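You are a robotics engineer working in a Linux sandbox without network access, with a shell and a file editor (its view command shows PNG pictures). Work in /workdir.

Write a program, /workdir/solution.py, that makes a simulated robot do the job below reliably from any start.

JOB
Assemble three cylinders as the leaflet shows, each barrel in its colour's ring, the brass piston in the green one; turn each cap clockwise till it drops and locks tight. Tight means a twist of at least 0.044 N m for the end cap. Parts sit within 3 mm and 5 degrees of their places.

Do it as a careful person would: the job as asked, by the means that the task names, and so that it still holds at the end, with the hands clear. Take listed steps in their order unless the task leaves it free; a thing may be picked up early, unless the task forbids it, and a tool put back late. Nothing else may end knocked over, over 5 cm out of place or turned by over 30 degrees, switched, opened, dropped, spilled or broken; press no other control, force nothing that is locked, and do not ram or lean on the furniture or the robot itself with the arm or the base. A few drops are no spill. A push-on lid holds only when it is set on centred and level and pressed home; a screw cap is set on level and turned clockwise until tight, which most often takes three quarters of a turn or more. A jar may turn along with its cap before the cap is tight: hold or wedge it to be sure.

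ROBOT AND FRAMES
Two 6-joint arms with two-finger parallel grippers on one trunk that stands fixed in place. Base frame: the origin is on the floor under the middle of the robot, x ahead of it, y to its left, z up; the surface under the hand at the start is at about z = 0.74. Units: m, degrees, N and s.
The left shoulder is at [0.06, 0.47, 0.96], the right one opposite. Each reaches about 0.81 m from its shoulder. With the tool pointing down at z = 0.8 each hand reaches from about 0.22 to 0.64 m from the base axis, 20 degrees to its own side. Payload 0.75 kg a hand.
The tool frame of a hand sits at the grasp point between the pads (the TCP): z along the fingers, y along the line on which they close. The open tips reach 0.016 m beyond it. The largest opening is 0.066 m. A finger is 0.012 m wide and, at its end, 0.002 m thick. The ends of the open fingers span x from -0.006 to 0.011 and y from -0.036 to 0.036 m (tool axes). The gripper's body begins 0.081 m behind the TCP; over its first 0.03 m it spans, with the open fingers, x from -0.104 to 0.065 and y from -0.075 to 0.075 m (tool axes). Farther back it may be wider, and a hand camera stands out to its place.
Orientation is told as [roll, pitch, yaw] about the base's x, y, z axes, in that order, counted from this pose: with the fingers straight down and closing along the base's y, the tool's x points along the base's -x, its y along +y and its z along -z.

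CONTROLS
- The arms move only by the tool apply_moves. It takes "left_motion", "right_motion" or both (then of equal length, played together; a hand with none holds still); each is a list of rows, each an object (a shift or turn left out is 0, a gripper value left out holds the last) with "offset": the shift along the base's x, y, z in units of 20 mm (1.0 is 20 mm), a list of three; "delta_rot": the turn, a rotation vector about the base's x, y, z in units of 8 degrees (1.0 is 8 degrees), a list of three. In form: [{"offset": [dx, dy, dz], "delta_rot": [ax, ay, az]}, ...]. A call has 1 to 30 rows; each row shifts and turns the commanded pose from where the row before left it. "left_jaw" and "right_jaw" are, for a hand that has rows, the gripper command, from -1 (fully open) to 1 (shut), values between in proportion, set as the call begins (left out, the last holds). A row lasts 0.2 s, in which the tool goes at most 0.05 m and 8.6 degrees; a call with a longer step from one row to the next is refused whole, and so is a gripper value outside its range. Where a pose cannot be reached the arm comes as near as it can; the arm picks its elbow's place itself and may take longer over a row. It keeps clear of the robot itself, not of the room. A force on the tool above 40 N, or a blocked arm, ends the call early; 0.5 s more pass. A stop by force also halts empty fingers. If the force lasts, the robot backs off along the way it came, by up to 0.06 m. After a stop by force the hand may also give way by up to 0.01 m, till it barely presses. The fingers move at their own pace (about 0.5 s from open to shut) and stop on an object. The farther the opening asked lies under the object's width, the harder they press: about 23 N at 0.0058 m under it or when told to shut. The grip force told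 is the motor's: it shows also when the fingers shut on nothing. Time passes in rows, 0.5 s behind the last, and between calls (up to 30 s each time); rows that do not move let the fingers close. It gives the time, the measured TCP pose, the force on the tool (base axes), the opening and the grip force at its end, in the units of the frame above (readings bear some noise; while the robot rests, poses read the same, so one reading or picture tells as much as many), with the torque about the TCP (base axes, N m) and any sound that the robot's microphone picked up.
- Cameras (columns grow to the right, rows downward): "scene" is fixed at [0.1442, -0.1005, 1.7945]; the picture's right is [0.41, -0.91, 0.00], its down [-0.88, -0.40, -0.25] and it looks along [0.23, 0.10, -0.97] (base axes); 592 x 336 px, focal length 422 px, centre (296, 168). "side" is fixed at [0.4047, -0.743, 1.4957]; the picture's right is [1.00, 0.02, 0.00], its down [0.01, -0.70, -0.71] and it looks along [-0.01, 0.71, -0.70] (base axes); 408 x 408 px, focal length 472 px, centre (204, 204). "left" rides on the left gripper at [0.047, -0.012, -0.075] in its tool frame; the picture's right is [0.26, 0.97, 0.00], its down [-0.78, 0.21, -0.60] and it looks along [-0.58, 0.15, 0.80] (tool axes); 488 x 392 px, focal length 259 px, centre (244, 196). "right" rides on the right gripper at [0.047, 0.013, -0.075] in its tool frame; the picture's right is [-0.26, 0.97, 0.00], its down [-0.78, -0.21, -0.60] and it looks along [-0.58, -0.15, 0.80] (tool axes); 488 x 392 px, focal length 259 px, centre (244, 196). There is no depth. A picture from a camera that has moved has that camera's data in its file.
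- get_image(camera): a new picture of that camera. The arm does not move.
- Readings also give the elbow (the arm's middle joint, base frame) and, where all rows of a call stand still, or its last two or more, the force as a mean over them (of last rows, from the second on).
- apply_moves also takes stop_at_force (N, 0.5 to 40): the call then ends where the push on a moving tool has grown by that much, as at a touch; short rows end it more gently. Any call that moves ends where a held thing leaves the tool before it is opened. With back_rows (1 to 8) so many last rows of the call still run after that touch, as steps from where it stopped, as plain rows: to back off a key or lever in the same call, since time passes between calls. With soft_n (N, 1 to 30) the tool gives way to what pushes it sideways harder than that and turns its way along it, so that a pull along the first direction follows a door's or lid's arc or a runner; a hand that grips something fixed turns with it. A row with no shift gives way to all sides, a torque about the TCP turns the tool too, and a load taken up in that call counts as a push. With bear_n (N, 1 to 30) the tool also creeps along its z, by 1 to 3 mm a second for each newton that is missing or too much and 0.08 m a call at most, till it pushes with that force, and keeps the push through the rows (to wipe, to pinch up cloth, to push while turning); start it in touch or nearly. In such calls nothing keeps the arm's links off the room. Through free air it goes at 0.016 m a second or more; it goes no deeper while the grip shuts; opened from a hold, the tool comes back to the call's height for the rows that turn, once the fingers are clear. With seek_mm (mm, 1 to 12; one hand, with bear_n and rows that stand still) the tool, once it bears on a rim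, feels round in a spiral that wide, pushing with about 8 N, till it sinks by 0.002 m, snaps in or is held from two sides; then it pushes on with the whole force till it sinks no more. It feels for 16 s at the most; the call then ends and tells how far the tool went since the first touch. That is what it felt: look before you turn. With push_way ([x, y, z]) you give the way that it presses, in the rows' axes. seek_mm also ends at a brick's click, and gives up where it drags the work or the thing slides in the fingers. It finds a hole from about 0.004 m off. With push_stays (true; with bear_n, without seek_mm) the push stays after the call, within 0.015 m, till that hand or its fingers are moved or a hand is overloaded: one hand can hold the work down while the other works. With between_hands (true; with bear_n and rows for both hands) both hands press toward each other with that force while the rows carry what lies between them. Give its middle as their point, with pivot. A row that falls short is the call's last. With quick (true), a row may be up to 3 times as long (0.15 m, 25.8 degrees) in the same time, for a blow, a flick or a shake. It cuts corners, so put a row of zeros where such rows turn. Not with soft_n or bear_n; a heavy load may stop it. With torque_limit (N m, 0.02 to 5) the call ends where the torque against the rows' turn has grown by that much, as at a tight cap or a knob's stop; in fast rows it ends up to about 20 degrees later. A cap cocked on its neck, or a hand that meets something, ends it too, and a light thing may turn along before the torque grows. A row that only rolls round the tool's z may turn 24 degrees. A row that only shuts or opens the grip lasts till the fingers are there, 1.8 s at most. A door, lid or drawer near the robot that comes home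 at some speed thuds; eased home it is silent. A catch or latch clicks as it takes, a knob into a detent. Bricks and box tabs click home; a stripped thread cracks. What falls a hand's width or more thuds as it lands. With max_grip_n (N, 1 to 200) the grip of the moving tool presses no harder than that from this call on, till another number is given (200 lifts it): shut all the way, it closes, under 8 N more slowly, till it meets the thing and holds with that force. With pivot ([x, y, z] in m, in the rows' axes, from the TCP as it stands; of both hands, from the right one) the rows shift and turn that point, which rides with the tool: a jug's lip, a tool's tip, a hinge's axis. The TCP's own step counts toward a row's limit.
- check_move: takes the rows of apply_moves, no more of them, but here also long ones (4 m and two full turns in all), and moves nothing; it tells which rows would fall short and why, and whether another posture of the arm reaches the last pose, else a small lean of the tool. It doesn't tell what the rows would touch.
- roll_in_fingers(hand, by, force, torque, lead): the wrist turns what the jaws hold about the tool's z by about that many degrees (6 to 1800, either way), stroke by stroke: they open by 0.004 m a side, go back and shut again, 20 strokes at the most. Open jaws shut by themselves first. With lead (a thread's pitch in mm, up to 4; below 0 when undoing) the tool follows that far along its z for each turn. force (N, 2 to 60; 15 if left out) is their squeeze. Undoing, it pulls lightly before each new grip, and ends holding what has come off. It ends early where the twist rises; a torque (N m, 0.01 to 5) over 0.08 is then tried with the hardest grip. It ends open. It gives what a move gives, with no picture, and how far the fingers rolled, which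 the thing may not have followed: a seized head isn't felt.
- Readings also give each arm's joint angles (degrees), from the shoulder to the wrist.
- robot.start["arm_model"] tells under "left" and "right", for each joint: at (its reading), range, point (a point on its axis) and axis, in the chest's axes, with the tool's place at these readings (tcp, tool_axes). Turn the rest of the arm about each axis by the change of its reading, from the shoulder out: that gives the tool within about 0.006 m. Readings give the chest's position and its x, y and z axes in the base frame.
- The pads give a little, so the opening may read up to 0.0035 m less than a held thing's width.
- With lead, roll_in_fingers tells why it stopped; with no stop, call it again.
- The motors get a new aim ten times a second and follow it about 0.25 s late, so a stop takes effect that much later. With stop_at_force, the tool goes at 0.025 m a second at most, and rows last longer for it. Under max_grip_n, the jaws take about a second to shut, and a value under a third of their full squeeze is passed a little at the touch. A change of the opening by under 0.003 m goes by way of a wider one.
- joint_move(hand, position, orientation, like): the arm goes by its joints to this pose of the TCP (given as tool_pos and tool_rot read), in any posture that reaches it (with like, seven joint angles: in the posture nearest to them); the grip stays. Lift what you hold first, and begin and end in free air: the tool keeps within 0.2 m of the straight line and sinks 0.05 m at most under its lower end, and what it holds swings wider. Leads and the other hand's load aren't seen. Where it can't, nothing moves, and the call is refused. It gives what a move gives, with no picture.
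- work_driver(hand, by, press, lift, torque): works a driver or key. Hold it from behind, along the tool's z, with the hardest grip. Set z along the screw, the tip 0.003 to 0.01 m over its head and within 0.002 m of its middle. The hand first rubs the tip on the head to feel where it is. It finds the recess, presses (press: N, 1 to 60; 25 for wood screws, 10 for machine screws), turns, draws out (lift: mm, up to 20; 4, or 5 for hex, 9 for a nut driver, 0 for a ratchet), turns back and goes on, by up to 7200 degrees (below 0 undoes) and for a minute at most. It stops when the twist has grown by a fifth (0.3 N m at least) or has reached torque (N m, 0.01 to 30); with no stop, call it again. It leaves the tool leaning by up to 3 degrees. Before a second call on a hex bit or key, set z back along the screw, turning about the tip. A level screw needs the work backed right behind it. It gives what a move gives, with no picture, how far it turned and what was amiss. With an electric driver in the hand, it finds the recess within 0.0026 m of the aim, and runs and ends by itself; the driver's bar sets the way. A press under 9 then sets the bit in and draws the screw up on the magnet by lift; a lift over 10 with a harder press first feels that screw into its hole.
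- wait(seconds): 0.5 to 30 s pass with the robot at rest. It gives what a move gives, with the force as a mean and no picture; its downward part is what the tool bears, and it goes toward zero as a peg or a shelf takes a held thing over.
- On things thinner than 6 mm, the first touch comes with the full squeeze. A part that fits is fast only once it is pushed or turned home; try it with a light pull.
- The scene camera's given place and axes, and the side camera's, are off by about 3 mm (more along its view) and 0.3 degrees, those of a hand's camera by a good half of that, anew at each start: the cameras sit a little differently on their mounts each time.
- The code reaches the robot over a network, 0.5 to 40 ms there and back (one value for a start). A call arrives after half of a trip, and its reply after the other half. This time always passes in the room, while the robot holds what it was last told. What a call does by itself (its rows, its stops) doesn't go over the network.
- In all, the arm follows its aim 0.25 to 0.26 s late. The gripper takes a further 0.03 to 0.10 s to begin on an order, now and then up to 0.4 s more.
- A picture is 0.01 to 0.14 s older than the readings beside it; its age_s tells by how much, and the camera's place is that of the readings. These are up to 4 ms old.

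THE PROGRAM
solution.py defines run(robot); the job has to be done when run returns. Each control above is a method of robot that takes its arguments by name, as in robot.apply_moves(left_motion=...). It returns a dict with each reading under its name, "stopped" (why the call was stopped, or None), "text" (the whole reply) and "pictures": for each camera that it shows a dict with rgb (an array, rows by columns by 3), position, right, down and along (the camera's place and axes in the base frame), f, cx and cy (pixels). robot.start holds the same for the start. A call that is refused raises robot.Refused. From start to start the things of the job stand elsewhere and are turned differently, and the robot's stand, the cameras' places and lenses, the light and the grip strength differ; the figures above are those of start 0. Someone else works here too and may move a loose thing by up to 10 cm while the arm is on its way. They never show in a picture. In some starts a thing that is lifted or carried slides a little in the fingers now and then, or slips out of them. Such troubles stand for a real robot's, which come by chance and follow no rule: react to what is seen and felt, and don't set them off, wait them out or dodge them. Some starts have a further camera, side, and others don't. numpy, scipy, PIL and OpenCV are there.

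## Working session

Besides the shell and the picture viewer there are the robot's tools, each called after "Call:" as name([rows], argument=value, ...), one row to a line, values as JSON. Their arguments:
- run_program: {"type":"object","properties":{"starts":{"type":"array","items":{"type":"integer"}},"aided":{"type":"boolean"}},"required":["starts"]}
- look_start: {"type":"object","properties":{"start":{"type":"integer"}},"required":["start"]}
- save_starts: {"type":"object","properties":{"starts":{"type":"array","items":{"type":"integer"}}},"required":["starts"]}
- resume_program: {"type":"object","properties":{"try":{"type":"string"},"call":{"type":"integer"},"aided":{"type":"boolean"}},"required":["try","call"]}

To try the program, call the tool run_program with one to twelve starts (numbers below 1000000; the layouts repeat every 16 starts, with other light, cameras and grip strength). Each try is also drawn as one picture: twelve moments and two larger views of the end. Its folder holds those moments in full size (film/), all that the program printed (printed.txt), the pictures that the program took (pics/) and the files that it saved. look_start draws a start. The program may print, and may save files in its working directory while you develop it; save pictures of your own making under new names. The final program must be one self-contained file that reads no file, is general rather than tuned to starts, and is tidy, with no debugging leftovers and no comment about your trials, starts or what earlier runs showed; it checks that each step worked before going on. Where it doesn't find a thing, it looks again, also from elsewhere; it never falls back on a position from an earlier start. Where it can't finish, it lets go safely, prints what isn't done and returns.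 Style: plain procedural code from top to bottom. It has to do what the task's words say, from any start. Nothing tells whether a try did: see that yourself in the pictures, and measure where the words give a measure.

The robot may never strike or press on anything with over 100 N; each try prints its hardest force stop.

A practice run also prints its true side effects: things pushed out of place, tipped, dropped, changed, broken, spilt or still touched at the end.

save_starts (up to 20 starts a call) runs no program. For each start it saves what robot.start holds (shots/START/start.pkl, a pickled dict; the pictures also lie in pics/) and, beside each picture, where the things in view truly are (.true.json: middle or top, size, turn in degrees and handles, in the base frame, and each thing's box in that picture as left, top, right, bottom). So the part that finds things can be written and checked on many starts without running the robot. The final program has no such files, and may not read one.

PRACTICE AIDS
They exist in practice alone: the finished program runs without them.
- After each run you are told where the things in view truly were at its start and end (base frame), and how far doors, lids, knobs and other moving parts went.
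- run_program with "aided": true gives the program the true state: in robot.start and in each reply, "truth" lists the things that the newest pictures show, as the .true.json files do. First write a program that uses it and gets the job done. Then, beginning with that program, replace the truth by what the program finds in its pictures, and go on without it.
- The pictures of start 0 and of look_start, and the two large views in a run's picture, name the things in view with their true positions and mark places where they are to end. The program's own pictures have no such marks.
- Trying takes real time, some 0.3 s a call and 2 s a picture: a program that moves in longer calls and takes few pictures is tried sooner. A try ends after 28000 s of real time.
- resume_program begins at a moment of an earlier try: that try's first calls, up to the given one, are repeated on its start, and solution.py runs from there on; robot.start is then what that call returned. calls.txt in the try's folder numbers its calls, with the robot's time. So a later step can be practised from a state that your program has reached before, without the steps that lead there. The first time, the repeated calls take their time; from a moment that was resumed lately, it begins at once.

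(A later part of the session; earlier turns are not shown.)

```bash
cd /workdir; cat lib/c_see.py lib/d_find.py
```

```text
# ---------------------------------------------------------------- shapes

def circle(radius, z, y=0.0, count=None):
    """Points of a level circle, each followed by its tangent."""
    angle = np.linspace(0, 2 * np.pi, count or int(np.clip(radius * 4, 12, 64)), endpoint=False)
    c, s = np.cos(angle), np.sin(angle)
    return np.column_stack([radius * c * MM, (y + radius * s) * MM, np.full_like(c, z * MM), -s, c, 0 * c])


def segment(start, end, count):
    way = np.subtract(end, start)
    points = start + (np.arange(count)[:, None] + 0.5) / count * way
    return np.hstack([points * MM, np.tile(way / length(way), (count, 1))])


def make_shape(edges, tubes=(), walls=()):
    """A shape from millimetres: its edges, the solid tubes (y, outer, inner, bottom, top) that hide
    what lies behind them, and the round walls (radius, bottom, top) whose outlines show."""
    return {"edges": np.vstack(edges), "tubes": np.reshape(tubes, (-1, 5)) * MM, "walls": list(walls)}


def barrel_shape(bore):
    rims = [(20, 0), (20, 25), (12.55, 23.4), (bore, 23.4)]
    return make_shape([circle(*rim) for rim in rims],
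                      [(0, 20, 17.7, 0, 25), (0, 12.55, bore, 0, 23.4), (0, 20, -1, 0, 3)], [(20, 0, 25)])


def piston_shape(disc):
    rims = [(disc, 0), (disc, 4.2), (3.75, 22), (1.5, 22)]
    return make_shape([circle(*rim) for rim in rims], [(0, disc, -1, 0, 4.2), (0, 3.75, -1, 0, 22)],
                      [(disc, 0, 4.2), (3.75, 4.2, 22)])


def jig_shape():
    edges, tubes = [], []
    for y in (-81, 0, 81):
        edges += [circle(27.2, 7.8, y), circle(27.2, 0, y), circle(20.7, 6.45, y), circle(20.7, 0, y)]
        tubes += [(y, 27.2, 22.05, -1, 7.8), (y, 27.2, 20.7, -1, 6.45)]
    for side in (-1, 1):
        edges += [segment((40 * side, -126, 0), (40 * side, 126, 0), 50),
                  segment((-40, 126 * side, 0), (40, 126 * side, 0), 16)]
    return make_shape(edges, tubes)


SHAPES = {
    "jig": jig_shape(),
    "yellow barrel": barrel_shape(10.5), "green barrel": barrel_shape(8.5), "white barrel": barrel_shape(10.5),
    "red piston": piston_shape(10), "brass piston": piston_shape(8),
    "spring": make_shape([circle(7.5, 0), circle(7.5, 16)], [(0, 7.7, 6.3, 0, 16)], [(7.5, 0, 16)]),
    "cap": make_shape([circle(20, 5), circle(20, 8), circle(5, 8)], [(0, 20, 5, 5, 8)]),
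}
COIL = np.array([(7 * np.cos(9 * np.pi * t), 7 * np.sin(9 * np.pi * t), 0.8 + 14.4 * t)
                 for t in np.linspace(0, 1, 91)]) * MM
PLATE, STAND = 14 * MM, 20 * MM
RING_PITCH = 81 * MM
RINGS = {"yellow": 1, "green": 0, "white": -1}
# Radius and height of each kind of part.
SIZES = {kind: (shape["tubes"][:, 1].max(), shape["tubes"][:, 4].max()) for kind, shape in SHAPES.items()}
# Half the depth, half the width and the height of the leaflet, which stands like a tent.
LEAFLET = np.array([96.5, 210, 265]) * MM
# One finger in the tool frame, in millimetres, with y counted outward from its pad.
FINGER_EDGES = [((0, 0, 16.6), (5, 0, 16.1), 10), ((-1.3, 0.1, 14.8), (-21, 5.64, -40), 40),
                ((9.9, 4.15, 12), (16.2, 18.8, -20), 30)]
FINGER_CORNERS = np.array([(9.5, 0, 16.3), (-1.2, 0, 16.6), (9.5, 2.6, 16.3), (-1.2, 2.6, 16.6), (-21, 5.6, -40),
                           (18.8, 6, -37), (19.5, 26.6, -37), (-21, 27, -40), (-28, 6, -60), (-28, 30, -60)])
KNUCKLE_CORNERS = np.array([(18.8, 6, -36), (19.5, 27, -36), (27, 5.5, -45), (27, 27, -44), (-28, 6, -60),
                            (-28, 30, -60), (27, 5.5, -62), (27, 30, -62)])


def ring_pose(jig, ring):
    return jig @ frame((0, RINGS[ring] * RING_PITCH, 0))


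def on_finger(points, side, opening):
    return (np.asarray(points) + (0, opening / 2 / MM, 0)) * (1, side, 1)


def outline(shape, eye):
    """The edges of a shape and the outlines of its walls, seen from a place in its own frame."""
    pieces = [shape["edges"]]
    for radius, bottom, top in shape["walls"]:
        if length(eye[:2]) > 1.5 * radius * MM:
            for side in (-1, 1):
                angle = np.arctan2(eye[1], eye[0]) + side * np.arccos(radius * MM / length(eye[:2]))
                x, y = radius * np.cos(angle), radius * np.sin(angle)
                count = int((top - bottom) * length(eye[:2]) / length(eye) / 1.5) + 1
                pieces.append(segment((x, y, bottom), (x, y, top), count))
    return np.vstack(pieces)


def hidden(points, eye, tubes):
    """Which points lie behind one of the tubes, seen from the eye."""
    skin = 0.12 * MM
    ray = eye - points
    rise = np.where(abs(ray[:, 2]) < 1e-9, 1e-9, ray[:, 2])
    a = (ray[:, :2] ** 2).sum(1) + 1e-15
    behind = np.zeros(len(points), bool)
    for y, outer, inner, bottom, top in tubes:
        start = points[:, :2] - (0, y)
        b, c = (start * ray[:, :2]).sum(1), (start ** 2).sum(1)
        enter, leave = np.sort(np.clip((np.array([[bottom + skin], [top - skin]]) - points[:, 2]) / rise, 0, 1), 0)
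        nearest, first, last = (a * t * t + 2 * b * t + c for t in (np.clip(-b / a, enter, leave), enter, leave))
        behind |= (leave > enter) & (nearest < (outer - skin) ** 2) & (np.sqrt(np.maximum(first, last)) > inner + skin)
    return behind


# ---------------------------------------------------------------- pictures

def camera_pose(picture):
    axes = np.column_stack([picture["right"], picture["down"], picture["along"]])
    return frame(picture["position"], Rotation.from_matrix(axes).as_matrix())


def make_view(picture, camera):
    image = cv2.GaussianBlur(picture["rgb"].astype(np.float32), (0, 0), 0.6)
    clear = np.zeros(image.shape[:2], np.float32)
    clear[4:-4, 4:-4] = 1
    return {"image": image, "clear": clear, "camera": camera, "f": picture["f"],
            "middle": np.array([picture["cx"], picture["cy"]]) - 0.5}


def project(view, points):
    local = carry(invert(view["camera"]), points)
    return local[..., :2] / np.maximum(local[..., 2:], 2 * MM) * view["f"] + view["middle"]


def sample(image, pixels):
    """The image's values at pixel places of any array shape; zero outside it."""
    flat = pixels.reshape(-1, 2).astype(np.float32)
    padded = np.vstack([flat, np.zeros((1024 - len(flat) % 1024, 2), np.float32)]).reshape(-1, 1024, 2)
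    values = cv2.remap(image, padded, None, cv2.INTER_LINEAR).reshape((-1,) + image.shape[2:])
    return values[:len(flat)].reshape(pixels.shape[:-1] + image.shape[2:])


def hand_view(arm):
    """A new picture from the hand, with the fingers masked out."""
    picture = arm["robot"].get_image(camera=arm["hand"])["pictures"][arm["hand"]]
    tool = true_pose(arm)
    view = dict(make_view(picture, tool @ arm["mount"]), tool=tool, q=arm["q"])
    view.update(call=len(_LOG), opening=arm["opening"])  #D
    for side, corners in itertools.product((-1, 1), (FINGER_CORNERS, KNUCKLE_CORNERS)):
        pixels = project(view, carry(tool, on_finger(corners, side, arm["opening"]) * MM))
        hull = cv2.convexHull(np.round(pixels).astype(np.int32))
        cv2.fillConvexPoly(view["clear"], hull, 0)
        cv2.polylines(view["clear"], [hull], True, 0, 7)
    return view


def visible_edges(view, shape, pose, blockers=()):
    """The outline points that a view should show: in the base frame, in pixels, and their normals."""
    eye = view["camera"][:3, 3]
    edges = outline(shape, carry(invert(pose), eye))
    points = carry(pose, edges[:, :3])
    pixels = project(view, points)
    along = project(view, carry(pose, edges[:, :3] + 0.1 * MM * edges[:, 3:])) - pixels
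    normals = along[:, ::-1] * (1, -1) / (length(along)[:, None] + 1e-12)
    shown = sample(view["clear"], pixels) > 0.99
    for other, place in [(shape, pose), *blockers]:
        shown &= ~hidden(carry(invert(place), points), carry(invert(place), eye), other["tubes"])
    return points[shown], pixels[shown], normals[shown]


def edge_map(view):
    """Strength of the picture's edges, from 0 to 1, times the cosine and sine of their doubled angle."""
    if "edges" not in view:
        dx, dy = (cv2.Sobel(view["image"], cv2.CV_32F, *order, scale=1 / 8) for order in ((1, 0), (0, 1)))
        doubled = np.dstack([(dx * dx - dy * dy).sum(2), 2 * (dx * dy).sum(2)])
        strength = np.sqrt(length(doubled))[..., None] + 1e-6
        view["edges"] = (doubled / (strength * (strength + 6))).astype(np.float32)
    return view["edges"]


def edge_match(view, pixels, normals):
    """How well the picture's edges agree with these, from -1 to 1 at each pixel."""
    doubled = np.stack([normals[..., 0] ** 2 - normals[..., 1] ** 2, 2 * normals[..., 0] * normals[..., 1]], -1)
    return (sample(edge_map(view), pixels) * doubled).sum(-1) * sample(view["clear"], pixels)


def sweep(view, shape, pose, reach, blockers=()):
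    """The pose, shifted on the level by up to reach, at which the shape's outline matches best."""
    points, _, normals = visible_edges(view, shape, pose, blockers)
    pitch = 1.5 * length(pose[:3, 3] - view["camera"][:3, 3]) / view["f"]
    steps = np.arange(-int(reach / pitch), int(reach / pitch) + 1) * pitch
    shifts = grid(steps, steps, [0])
    score = edge_match(view, project(view, points + shifts[:, None]), normals).sum(1)
    return frame(shifts[np.argmax(score - length(shifts))]) @ pose


def edges_near(view, pixels, normals, reach):
    """For each pixel, the distance along its normal to the likeliest edge within reach, or nan."""
    steps = np.arange(-reach - 1, reach + 1.01, 0.5)
    line = pixels[:, None] + steps[:, None] * normals[:, None]
    aside = (normals[:, ::-1] * (1, -1))[:, None]
    profile = sum(sample(view["image"], line + k * aside) for k in (-1, 0, 1)) / 3
    slope = length(profile[:, 2:] - profile[:, :-2])
    before, here, after = slope[:, :-2], slope[:, 1:-1], slope[:, 2:]
    peak = (here > before) & (here >= after) & (here > 4) & (sample(view["clear"], line[:, 2:-2]) > 0.5)
    offsets = steps[2:-2] + 0.25 * (before - after) / np.minimum(before - 2 * here + after, -1e-6)
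    merit = peak * here * np.exp(-0.5 * (steps[2:-2] / (0.6 * reach)) ** 2)
    return np.where(peak.any(1), offsets[np.arange(len(pixels)), merit.argmax(1)], np.nan)


def pixel_slopes(view, points, normals, pivot):
    """Movement of each point along its normal in the picture, for a shift and a turn about the pivot."""
    local = carry(invert(view["camera"]), points)
    depth = local[:, 2:]
    way = np.hstack([normals, -(normals * local[:, :2]).sum(1, keepdims=True) / depth]) * view["f"] / depth
    way = way @ view["camera"][:3, :3].T
    return np.hstack([way, np.cross(points - pivot, way)])


def fit_shape(view, shape, pose, spread, blockers=(), reaches=(4, 3, 2, 2)):
    """Fits a pose to the picture's edges; spread tells how far it may shift (mm) and turn (degrees).

    Gives the pose, the share of the outline that was found, and the information matrix of the fit.
    """
    prior = np.diag(1 / (np.array(spread) * np.repeat([MM, DEG], 3)) ** 2)
    total, share, information = np.zeros(6), 0.0, np.zeros((6, 6))
    for reach in reaches:
        current = nudged(pose, total)
        points, pixels, normals = visible_edges(view, shape, current, blockers)
        if len(points) < 12:
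            return pose, 0.0, np.zeros((6, 6))
        offsets = edges_near(view, pixels, normals, reach)
        found = np.isfinite(offsets)
        slopes = pixel_slopes(view, points[found], normals[found], current[:3, 3])
        target = offsets[found] + slopes @ total
        for scale in np.linspace(reach / 2, reach / 5, 6):
            weight = 1 / (1 + ((target - slopes @ total) / scale) ** 2)
            information = slopes.T @ (slopes * weight[:, None])
            total = np.linalg.solve(information + prior, slopes.T @ (weight * target))
        share = np.sum(abs(target - slopes @ total) < 0.7) / len(points)
    return nudged(pose, total), share, information


def darkness(view, size):
    """How much darker each pixel is than its surroundings, for things thinner than size pixels."""
    if size not in view:
        bright = view["image"] @ np.float32([0.15, 0.35, 0.5])
        disc = cv2.getStructuringElement(cv2.MORPH_ELLIPSE, (size, size))
        around = cv2.morphologyEx(bright, cv2.MORPH_CLOSE, disc)
        view[size] = (around - bright) / (around + 12) * view["clear"]
    return view[size]


def coil_match(view, pose):
    """Correlation between the dark lines in the picture and a spring drawn at this pose."""
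    middle = carry(pose, (0, 0, 8 * MM))
    scale = view["f"] * MM / max(carry(invert(view["camera"]), middle)[2], 0.05)
    half = int(14 * scale) + 2
    corner = np.round(project(view, middle)).astype(int) - half
    window = np.s_[corner[1]:corner[1] + 2 * half, corner[0]:corner[0] + 2 * half]
    clear = view["clear"][window] > 0
    if corner.min() < 0 or clear.shape != (2 * half, 2 * half) or clear.mean() < 0.4:
        return 0.0
    drawn = np.zeros((6 * half, 6 * half), np.uint8)
    wire = np.round(((project(view, carry(pose, COIL)) - corner) * 3 + 1) * 16).astype(np.int32)
    cv2.polylines(drawn, [wire], False, 255, max(1, round(3 * scale - 1)), cv2.LINE_AA, 4)
    drawn = cv2.resize(drawn, clear.shape, interpolation=cv2.INTER_AREA).astype(np.float32)
    a, b = cv2.GaussianBlur(drawn, (0, 0), 0.9)[clear], darkness(view, 4 * int(1.5 * scale) + 5)[window][clear]
    return float(np.mean((a - a.mean()) * b) / ((a.std() + 1) * np.hypot(b.std(), 0.02)))


def fit_spring(view, pose, spread, reach):
    """Fits a spring's pose within reach of a guess; gives the pose and how well it matches."""
    scale = view["f"] * MM / length(pose[:3, 3] - view["camera"][:3, 3])
    steps = np.arange(-reach, reach + 1e-6, 1.2 * MM / scale)
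    shifts = grid(steps, steps, [0])
    guesses = []
    for angle in np.arange(0, 360, 45) * DEG:
        turned = pose @ frame(axes=rot_z(angle))
        dark = sample(darkness(view, 4 * int(1.5 * scale) + 5), project(view, carry(turned, COIL) + shifts[:, None]))
        guesses.append(frame(shifts[np.sqrt(dark).mean(1).argmax()]) @ turned)
    guess = max(guesses, key=lambda p: coil_match(view, p)) @ frame((0, 0, 8 * MM))
    spread = np.r_[np.array(spread) * np.repeat([MM, DEG], 3), 10]

    def placed(x):
        return nudged(guess, x[:6]) @ frame((0, 0, -8 * MM), rot_z(x[6]))

    def merit(x):
        return coil_match(view, placed(x)) - 0.004 * np.sum((x / spread) ** 2)

    ray = guess[:3, 3] - view["camera"][:3, 3]
    moves = np.vstack([np.diag(np.minimum(spread, [0.6 * MM] * 3 + [4 * DEG] * 3 + [25 * DEG])),
                       np.r_[2 * MM * ray / length(ray), np.zeros(4)]])
    best = np.zeros(7)
    for size in (1, 1, 1, 1, 0.5, 0.5, 0.5, 0.25, 0.25):
        for move in moves * size:
            best = max((best, best + move, best - move), key=merit)
    return placed(best), coil_match(view, placed(best))


def locate(view, kind, pose, reach, spread, blockers=()):
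    """A part's pose near a guess, and how sure the match is, from 0 to 1."""
    if kind == "spring":
        return fit_spring(view, pose, spread, reach)
    return fit_shape(view, SHAPES[kind], sweep(view, SHAPES[kind], pose, reach, blockers), spread, blockers)[:2]


# ---------------------------------------------------------------- calibration

def calibrate_camera(arm):
    """Finds how the camera sits on its mount from the edges of the open fingers."""
    edges = [segment(on_finger(start, side, arm["opening"]), on_finger(end, side, arm["opening"]), count)
             for side in (-1, 1) for start, end, count in FINGER_EDGES]
    picture = arm["robot"].get_image(camera=arm["hand"])["pictures"][arm["hand"]]
    view = make_view(picture, arm["mount"])
    points, _, normals = visible_edges(view, make_shape(edges), frame())
    shifts = grid(*[np.arange(-5, 5.1, 0.5) * MM] * 3)
    score = edge_match(view, project(view, points[::3] + shifts[:, None]), normals[::3]).sum(1)
    fingers, share, _ = fit_shape(view, make_shape(edges), frame(shifts[score.argmax()]), (2, 2, 2, 0.02, 0.02, 0.02))
    if share > 0.6:
        arm["mount"] = invert(fingers) @ arm["mount"]
    return share > 0.6


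def learn_errors(arm, view, jig, seen, information):
    """Refits the arm's errors to all its sightings of the jig; the newest count most."""
    tool = jig @ invert(seen) @ view["tool"]
    to_jig = np.eye(6)
    to_jig[:3, 3:] = np.cross(jig[:3, 3] - tool[:3, 3], np.eye(3))
    scatter = np.linalg.inv(to_jig.T @ information @ to_jig + np.eye(6))
    arm["sightings"].append((view["q"], tool, scatter + np.diag(np.repeat([0.7 * MM, 0.25 * DEG], 3) ** 2)))
    for _ in range(2):
        normal, pull = np.diag(ERROR_SPREAD ** -2.0), -arm["errors"] / ERROR_SPREAD ** 2
        for q, pose, spread in arm["sightings"][-40:]:
            joints = jacobian(q + joint_error(arm, q))
            slopes = np.hstack([joints, -joints * jacobian(q)[2], np.eye(6)[:, :3]])
            weighted = slopes.T @ np.linalg.inv(spread)
            normal += weighted @ slopes
            pull += weighted @ step_between(true_pose(arm, q), pose)
        arm["errors"] = arm["errors"] + np.linalg.solve(normal, pull)


# ---------------------------------------------------------------- finding things

CELL = 2 * MM
FIELD = np.stack(np.meshgrid(np.arange(0.14, 0.86, CELL), np.arange(-0.56, 0.56, CELL), [TABLE], indexing="ij"),
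                 -1)[:, :, 0]
# Hue in degrees, narrowness, and the saturation at which a colour counts fully.
COLOURS = {"red": (-7, 2, 0.5), "cap": (51, 3, 0.4), "brass": (65, 1.2, 0.15), "yellow": (83, 2.5, 0.3),
           "green": (154, 1.5, 0.3), "mat": (-139, 1, 0.12)}


def colour_map(view, colour):
    """How much each pixel looks like the colour, from 0 to 1."""
    if "tint" not in view:
        r, g, b = np.log(view["image"] + 8).transpose(2, 0, 1)
        view["tint"] = r - g + 1j * (g - b)
    if colour not in view:
        if colour == "white":
            value = np.minimum((0.22 - abs(view["tint"])) / 0.08, (view["image"][..., 1] - 100) / 40)
        else:
            hue, narrowness, full = COLOURS[colour]
            tint = view["tint"] * np.complex64(np.exp(-1j * hue * DEG))
            value = (tint.real - narrowness * abs(tint.imag)) / full
        view[colour] = np.clip(value, 0, 1) * view["clear"]
    return view[colour]


def zone_kernel(*zones):
    """A filter for maps of the field that adds up the means of round zones (weight, inner, outer radius)."""
    half = int(max(zone[2] for zone in zones) / CELL) + 1
    radius = np.hypot(*np.mgrid[-half:half + 1, -half:half + 1]) * CELL
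    masks = [(weight, (radius >= inner) & (radius < outer)) for weight, inner, outer in zones]
    return sum(weight * mask / mask.sum() for weight, mask in masks)


def find_jig(view):
    """The jig's pose, from a green and a yellow ring one pitch apart, or None."""
    pixels = project(view, FIELD + (0, 0, PLATE + 7 * MM))
    kernel = zone_kernel((1, 20 * MM, 28 * MM), (-1, 0, 15 * MM), (-1, 32 * MM, 36 * MM))
    green, yellow = (cv2.filter2D(np.sqrt(sample(colour_map(view, colour), pixels)), -1, kernel).ravel()
                     for colour in ("green", "yellow"))
    places = FIELD.reshape(-1, 3) + (0, 0, PLATE)
    middle = places[green.argmax()]
    yellow *= abs(length(places - middle) - RING_PITCH) < 8 * MM
    if green.max() < 0.25 or yellow.max() < 0.15:
        return None
    return frame(middle, rot_z(bearing(places[yellow.argmax()] - middle) - np.pi / 2))


def find_leaflet(views, jig):
    """The leaflet's pose, as that of the white sheet that stands out best against the mat."""
    depth, width, height = LEAFLET
    slope = np.array([[depth, 0, height] / np.hypot(depth, height), [0, 1, 0]])
    best = np.array([jig[0, 3] + 0.3, jig[1, 3], 0])
    for pitch, count in ((16 * MM, 12), (6 * MM, 4), (3 * MM, 3)):
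        border = [np.vstack([grid([inset], np.linspace(-0.95, 0.95, 16) * width),
                             grid(np.linspace(0.02, 0.15, 8), [inset - width, width - inset])]) @ slope - (depth, 0, 0)
                  for inset in (pitch + 2 * MM, -pitch - 2 * MM)]
        steps = np.arange(-count, count + 1) * pitch
        places = grid(best[0] + steps, best[1] + steps, [TABLE])
        turns = best[2] + steps / width * 0.7
        score = np.zeros((len(turns), len(places)))
        for view, (i, turn) in itertools.product(views, enumerate(turns)):
            contrast = colour_map(view, "white") - colour_map(view, "mat")
            inside, outside = (sample(contrast, project(view, points @ rot_z(turn).T + places[:, None])).sum(1)
                               for points in border)
            score[i] += inside - outside
        i, j = np.unravel_index(score.argmax(), score.shape)
        best = np.r_[places[j, :2], turns[i]]
    return frame((*best[:2], TABLE), rot_z(best[2]))


def cover(view, mask, points, border=1):
    """Blanks in a mask of the picture all that lies among these points."""
    hull = cv2.convexHull(np.round(np.clip(project(view, points), -20000, 20000)).astype(np.int32))
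    cv2.fillConvexPoly(mask, hull, 0)
    cv2.polylines(mask, [hull], True, 0, border)


def likeness(view, kind):
    """How much each pixel looks like a part of this kind, from 0 to 1."""
    size = 4 * int(2 * view["f"] * MM / (view["camera"][2, 3] - TABLE)) + 7
    if kind == "spring":
        others = sum(colour_map(view, colour) for colour in ("red", "cap", "brass", "green", "white"))
        lit = cv2.morphologyEx(view["image"][..., 2], cv2.MORPH_CLOSE, np.ones((size, size))) > 65
        return np.clip(4 * darkness(view, size) - 0.15, 0, 1) * lit * np.clip(1 - cv2.blur(others, (size, size)), 0.3, 1)
    if kind == "white barrel":
        white = cv2.morphologyEx(colour_map(view, "white"), cv2.MORPH_CLOSE, np.ones((size, size)))
        return white * np.clip(8 * darkness(view, size), 0, 1.5)
    return colour_map(view, kind.split()[0])


def ground(world, kind, place):
    """The height at which a part would stand here."""
    if np.all(abs(carry(invert(world["jig"]), place)[:2]) < (0.04, 0.126)):
        return TABLE + PLATE
    return TABLE + STAND * (kind == "cap")


def colour_fits(view, kind, pose):
    """Whether the part's top has its colour, and the colour ends round it."""
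    if kind == "spring":
        return True
    radius, height = np.array(SIZES[kind]) / MM
    face = circle(radius - 2, 4.2) if "piston" in kind else circle(18.8, height)
    points = carry(pose, face[:, :3])
    inside = sample(colour_map(view, kind.split()[0]), project(view, points)).sum()
    return inside > 0.45 * sample(view["clear"], project(view, points)).sum()


def spot_parts(world, view, kind):
    """The loose parts of one kind that a view seems to show."""
    radius, height = SIZES[kind]
    marks = likeness(view, kind).astype(np.float32)
    cover(view, marks, carry(world["leaflet"], LEAFLET * [(x, y, 1 - abs(x)) for x in (-1, 0, 1) for y in (-1, 1)]))
    for part in world["fitted"]:
        cover(view, marks, carry(part["pose"], SHAPES[part["kind"]]["edges"][:, :3]), 3)
    middle = FIELD + (0, 0, STAND * (kind == "cap") + height * (0.3 if "piston" in kind else 0.6))
    kernel = zone_kernel((1, 0, radius), (-1.5, radius + 7 * MM, radius + 13 * MM))
    response = cv2.filter2D(sample(marks, project(view, middle)), -1, kernel)
    eye = view["camera"][:3, 3]
    response *= (length(FIELD - world["jig"][:3, 3]) < 0.46) & (length(FIELD - eye) < 1.6 * (eye[2] - TABLE))
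    peaks = (response > 0.2) & (response == cv2.dilate(response, np.ones((15, 15))))
    parts = []
    for place in middle[peaks][np.argsort(-response[peaks])][:7]:
        guess = frame((*place[:2], ground(world, kind, place)))
        pose, score = locate(view, kind, guess, 5 * MM, (4, 4, 1, 1, 1, 0.1))
        if colour_fits(view, kind, pose):
            parts.append({"kind": kind, "pose": pose, "score": score, "range": length(place - eye)})
            parts[-1]["resp"] = response[tuple(np.round((place[:2] - FIELD[0, 0, :2]) / CELL).astype(int))]  #D
    return parts
```

```bash
cd /workdir; cat lib/e_plan.py lib/f_survey.py exp/x.py build.py dev/devwrap.py
```

```text
# ---------------------------------------------------------------- planning

YAWS = np.arange(0, 360, 10) * DEG
TILTS = np.array([-40, -34, -27, -20, -10, 0, 10, 20, 30, 40]) * DEG
SIGHT = np.array([-0.44, 0, 0.9])
HOPELESS = 60.0
BODY = np.vstack([grid([-104, -62], np.linspace(-75, 75, 5), [-95, -140]),
                  grid([-20, 22, 65], np.linspace(-75, 75, 5), [-81]), grid([38, 60], [-24, 0, 24], [-68]),
                  grid([-40, 40], [-40, 40], [-160, -230])]) * MM
FINGER = np.vstack([tip + np.linspace(0, 1, 9)[:, None] ** 1.6 * np.subtract(root, tip) for tip, root in [
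    ((-1.2, 0, 16.6), (-21, 5.6, -40)), ((-1.2, 2.6, 16.6), (-21, 27, -40)), ((4, 2.6, 16.5), (0, 27, -40)),
    ((10, 2.6, 16.4), (20, 27, -40)), ((10, 0, 16.4), (20, 6, -40))]])
# An obstacle is an upright box with rounded corners: x, y, yaw, half length, half width, radius, top.
ROBOT_STAND = (-0.33, 0, 0, 0.5, 1, 0, TABLE + 0.09)


def box(pose, half_length, half_width, radius, height):
    return (*pose[:2, 3], bearing(pose[:, 0]), half_length, half_width, radius, pose[2, 3] + height)


def obstacles(world, but=None):
    """All that stands on the table, but for the parts at one place."""
    boxes = [ROBOT_STAND]
    if world["jig"] is not None:
        boxes += [box(world["jig"], 0.04, 0.126, 0, 0)]
        boxes += [box(ring_pose(world["jig"], ring), 0, 0, 27.2 * MM, 7.8 * MM) for ring in RINGS]
    if world["leaflet"] is not None:
        boxes += [box(world["leaflet"], LEAFLET[0] * (1 - level), LEAFLET[1], 0, LEAFLET[2] * (level + 0.1))
                  for level in np.arange(0, 1, 0.1)]
    if world["stand"] is not None:
        boxes += [box(world["stand"], 0.08, 0.022, 0, 20 * MM)]
    for part in world["loose"] + world["fitted"]:
        if but is None or length(part["pose"][:2, 3] - but[:2]) > 6 * MM:
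            size = SIZES[part["kind"]]
            boxes += [box(part["pose"], 0, 0, size[0], size[1])]
    return np.array(boxes)


def gap(points, boxes):
    """The least distance between the points and the boxes; below zero if a point is inside one."""
    x, y, yaw, half_length, half_width, radius, top = boxes.T
    dx, dy = points[:, :1] - x, points[:, 1:2] - y
    a = abs(dx * np.cos(yaw) + dy * np.sin(yaw)) - half_length
    b = abs(dy * np.cos(yaw) - dx * np.sin(yaw)) - half_width
    beside = np.hypot(np.maximum(a, 0), np.maximum(b, 0)) + np.minimum(np.maximum(a, b), 0) - radius
    return np.maximum(beside, points[:, 2:] - top).min()


def finger_gap(pose, opening, boxes):
    return gap(carry(pose, np.vstack([on_finger(FINGER, side, opening) for side in (-1, 1)]) * MM), boxes)


def body_gap(pose, boxes):
    points = carry(pose, BODY)
    return min(gap(points, boxes), points[:, 2].min() - TABLE - 8 * MM)


def hand_pose(place, yaw, tilt, back=0.0):
    """The pose that pinches at the place, or stands back from it along the camera's line of sight.

    The fingers close on the level; with a tilt below zero the camera is on the upper side.
    """
    axes = rot_z(yaw) @ rot_y(np.pi - tilt)
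    return frame(place - axes @ (PINCH + back * SIGHT), axes)


def strain(arm, pose, opening, boxes):
    """How awkward a pose is: a stretched arm, a straight wrist, joints near their ends, little room."""
    q = joints_for(arm, pose)
    spare = np.minimum(q - JOINT_LOW, JOINT_HIGH - q) / DEG
    if spare.min() < 0:
        return HOPELESS
    lacks = np.r_[(np.array([10, 6, 25, 30, 18, 12]) - spare) / (5, 3, 12, 20, 9, 6),
                  (7 - finger_gap(pose, opening, boxes) / MM) / 2, (20 - body_gap(pose, boxes) / MM) / 4]
    return min(np.sum(np.maximum(lacks, 0) ** 2) + 0.2 * q[3] ** 2, HOPELESS)


def detour(arm, pose):
    return 0.15 * abs(inverse(arm["hand"], pose) - arm["q"]).max() + 0.3 * arm["parked"]


def route(arm, goal, boxes):
    """Joints that lead up, across and down to the goal, as low as is clear of the obstacles."""
    start = true_pose(arm, arm["aim"])
    margin = 0.015 if arm["held"] is None else 0.03
    best_room, best_path = -1.0, None
    for height, inward in sorted(grid([0.07, 0.09, 0.12, 0.17, 0.32], [0, 0.06, 0.12]), key=sum):
        ends = [raised(pose, max(TABLE + height - pose[2, 3], 0)) for pose in (start, goal)]
        first, last = (joints_for(arm, pose) for pose in ends)
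        poses = []
        for t in np.linspace(0, 1, len(rows_between(arm["hand"], first, last)) + 2):
            pose = true_pose(arm, first + t * (last - first))
            pose[:3, 3] -= inward * np.sin(np.pi * t) * outward(arm, pose[:3, 3])[:, 0]
            pose[2, 3] = (1 - t) * ends[0][2, 3] + t * ends[1][2, 3]
            poses.append(pose)
        path = np.array([joints_for(arm, pose) for pose in poses])
        room = min(min(finger_gap(pose, arm["opening"], boxes) - margin, body_gap(pose, boxes) - 0.02)
                   for pose in poses[1:-1])
        room -= max(np.max(JOINT_LOW - path), np.max(path - JOINT_HIGH), 3 * DEG) - 3 * DEG
        if room > best_room:
            best_room, best_path = room, path
        if room >= 0:
            break
    return best_path


def travel(world, arm, goal, opening=None):
    """Takes the hand to a pose in free air, with the other arm out of the way."""
    for other in world["arms"]:
        if other is not arm:
            park(world, other)
    arm["parked"] = False
    follow_route(world, arm, goal, opening)


def follow_route(world, arm, goal, opening=None):
    across = route(arm, goal, obstacles(world))
    up = line(arm, true_pose(arm, arm["aim"]), true_pose(arm, across[0]), 0.02)
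    down = line(arm, true_pose(arm, across[-1]), goal, 0.015)
    drive(arm, [*up, *across, *down], **({} if opening is None else jaw_order(arm, opening)))
    note_lag(arm)


def park(world, arm):
    if not arm["parked"]:
        side = np.sign(SHOULDER[arm["hand"]][1])
        follow_route(world, arm, hand_pose(np.array([0.36, 0.44 * side, TABLE + 0.29]), 0, 0))
        arm["parked"] = True


def viewpoint(world, arms, place, back, yaws=YAWS[::2], tilts=TILTS, best_tilt=-27 * DEG):
    """The arm and the pose that suit best for a look at the place."""
    boxes = obstacles(world)
    options = []
    for arm, yaw, tilt in itertools.product(arms, yaws, tilts):
        pose = hand_pose(place, yaw, tilt, back)
        cost = strain(arm, pose, FULL_OPENING, boxes) + detour(arm, pose) + 3 * abs(tilt - best_tilt)
        options.append((cost, arm, pose))
    cost, arm, pose = min(options, key=lambda option: option[0])
    return (arm, pose) if cost < HOPELESS / 3 else (None, None)


# ---------------------------------------------------------------- looking round

def blockers_in(world, arm, view):
    """The fitted parts and the part in the hand, as shapes and poses."""
    parts = [(SHAPES[part["kind"]], part["pose"]) for part in world["fitted"] if part["kind"] != "spring"]
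    if arm["held"] is not None:
        parts.append((SHAPES[arm["held"]["kind"]], view["tool"] @ arm["held"]["pose"]))
    return parts


def look(world, arm):
    """A view from the hand. If it shows the jig, the arm's errors are learnt anew from that."""
    view = hand_view(arm)
    view["jig"] = None
    if world["jig"] is None:
        world["jig"] = find_jig(view)
    green = len(arm["sightings"]) < 5
    guess = find_jig(view) if green else None
    if guess is None and arm["sightings"]:
        guess = world["jig"]
    blockers = blockers_in(world, arm, view)
    if guess is None or len(visible_edges(view, SHAPES["jig"], guess, blockers)[0]) < (300 if green else 120):
        return view
    guess = sweep(view, SHAPES["jig"], guess, 8 * MM if green else 4 * MM, blockers)
    spread, reaches = ((20, 20, 20, 5, 5, 5), (6, 4, 3, 2, 2)) if green else ((4, 4, 4, 1.5, 1.5, 1.5), (3, 3, 2, 2))
    seen, share, information = fit_shape(view, SHAPES["jig"], guess, spread, blockers, reaches)
    dbg("  jig", arm["hand"], share, step_between(world["jig"], seen) / np.repeat([MM, DEG], 3))  #D
    if share > 0.55:
        learn_errors(arm, view, world["jig"], seen, information)
        change = true_pose(arm) @ invert(view["tool"])
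        view.update(tool=change @ view["tool"], camera=change @ view["camera"], jig=change @ seen)
    return view


def look_at(world, arms, place, back, **choice):
    """Goes to look at a place with one of these arms; gives the arm and its view, or None twice."""
    arm, pose = viewpoint(world, arms, np.array(place), back, **choice)
    if arm is None:
        return None, None
    travel(world, arm, pose, FULL_OPENING)
    return arm, look(world, arm)
def run(robot):
    world={"robot":robot,"arms":[new_arm(robot,h) for h in HANDS],"jig":None,"leaflet":None,"stand":None,"loose":[],"fitted":[]}
    pic=robot.start['pictures']['scene']; world['jig']=find_jig(make_view(pic,camera_pose(pic)))
    for a in world['arms']:
        hold_here(a); note_lag(a); park(world,a)
    pic=robot.get_image(camera='scene')['pictures']['scene']; v=make_view(pic,camera_pose(pic)); v['call']=len(_LOG); note('scene',view=slim(v))
    if world['jig'] is None: world['jig']=find_jig(v)
    dbg('jig',world['jig'] is not None and world['jig'][:3,3])
    for a in world['arms']:
        s=np.sign(SHOULDER[a['hand']][1])
        _,p=viewpoint(world,[a],np.array([.42,0,TABLE]),.29); travel(world,a,p,FULL_OPENING); m=a['mount']; dbg('cam',calibrate_camera(a),step_between(m,a['mount'])[:3]*1000)
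        v=look(world,a); note('high',view=slim(v))
        for pl in ((.33,.25*s,TABLE),(.6,.27*s,TABLE)):
            _,v=look_at(world,[a],pl,.29); note('high',view=slim(v))
        J=world['jig']; world['leaflet']=frame((J[0,3]+.2,J[1,3],TABLE))
        az=bearing(J[:3,3]-SHOULDER[a['hand']])
        for dy,back,off,tilt in ((.04,.13,-140,-35),(.06,.06,155,-25),(.04,.07,50,25),(.06,.1,-10,10)):
            _,v=look_at(world,[a],J[:3,3]+(0,dy*s,0),back,yaws=az+s*(off+np.arange(-20,21,10))*DEG,best_tilt=tilt*DEG)
            if v is None: dbg('skip')
            else: note('low',view=slim(v)); dbg('q',a['q']/DEG)
        dbg('errors',a['errors'][:12]/DEG,a['errors'][12:]*1000)
import sys,glob,re
# build.py [exp/file.py | dev | final] [out]
mode=sys.argv[1]; out=sys.argv[2] if len(sys.argv)>2 else 'solution.py'
src=''.join(open(f).read() for f in sorted(glob.glob('/workdir/lib/*.py')))
if mode=='final': src=''.join(l for l in src.splitlines(True) if not l.rstrip().endswith('#D'))
else:
    if mode!='dev': src+='\n\n'+open(mode).read()
    src+=open('/workdir/dev/devwrap.py').read()
compile(src,out,'exec'); open(out,'w').write(src)


# ================================================================ development only
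import pickle as _pk, time as _time, traceback as _tb
np.set_printoptions(precision=2, suppress=True, linewidth=200)
_LOG = []
_NOTES = []
_TRUTH = {}
_OUT = []


def dbg(*a):
    _OUT.append(f"[{len(_LOG)}] " + " ".join(f"{x:.2f}" if isinstance(x, (float, np.floating)) else str(x) for x in a))


def note(tag, **k):
    _NOTES.append(dict(k, tag=tag, call=len(_LOG)))


def slim(view):
    return {k: view[k] for k in ("camera", "tool", "q", "f", "middle", "call", "opening") if k in view}


class _Proxy:
    def __init__(s, r):
        s._r = r; s.start = r.start; s.Refused = r.Refused
        s._old = []
        if "REPLAY" in globals():
            import glob, os
            d = "/workdir/runs/" + REPLAY[0]; D = _pk.load(open(d + "/log.pkl", "rb")); s.start = D["start"]; s._old = D["log"][:REPLAY[1]]
            F = sorted((f for f in glob.glob(d + "/pics/*.png") if "/000_" not in f), key=lambda f: int(os.path.basename(f).split("_")[0]))
            for l in D["log"][::-1]:
                if l[0] == "get_image" and not isinstance(l[2], str):
                    for p in l[2]["pictures"].values():
                        if "file" not in p: p["file"] = F.pop()
        _TRUTH["last"] = s.start.get("truth")

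    def __getattr__(s, n):
        f = getattr(s._r, n)

        def g(**k):
            try:
                if len(_LOG) < len(s._old):
                    m, _, r = s._old[len(_LOG)]; assert m == n, ("replay differs", len(_LOG), m, n)
                    if isinstance(r, str): raise s.Refused(r)
                    for p in r["pictures"].values(): p["rgb"] = cv2.imread(p["file"])[:, :, ::-1].copy()
                else: r = f(**k)
            except s._r.Refused as e:
                _LOG.append((n, k, str(e))); dbg("REFUSED", n, e); raise
            c = dict(r)
            c["pictures"] = {a: {x: y for x, y in p.items() if x != "rgb"} for a, p in (r.get("pictures") or {}).items()}
            _LOG.append((n, k, c))
            if r.get("truth"): _TRUTH["last"] = r["truth"]
            if r.get("stopped"): dbg("STOPPED", r["stopped"])
            if r.get("sound"): dbg("SOUND", r["sound"])
            return r
        return g


_run = run


def run(robot):
    t = _time.time()
    try:
        robot = _Proxy(robot); _run(robot)
    except Exception:
        dbg(_tb.format_exc()); print(_tb.format_exc()[-600:])
    finally:
        _pk.dump(dict(start=robot.start, log=_LOG, notes=_NOTES), open("log.pkl", "wb"))
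        open("dbg.txt", "w").write("\n".join(_OUT) + "\n")
        print("calls", len(_LOG), "real", round(_time.time() - t), "cpu", round(_time.process_time()))
```

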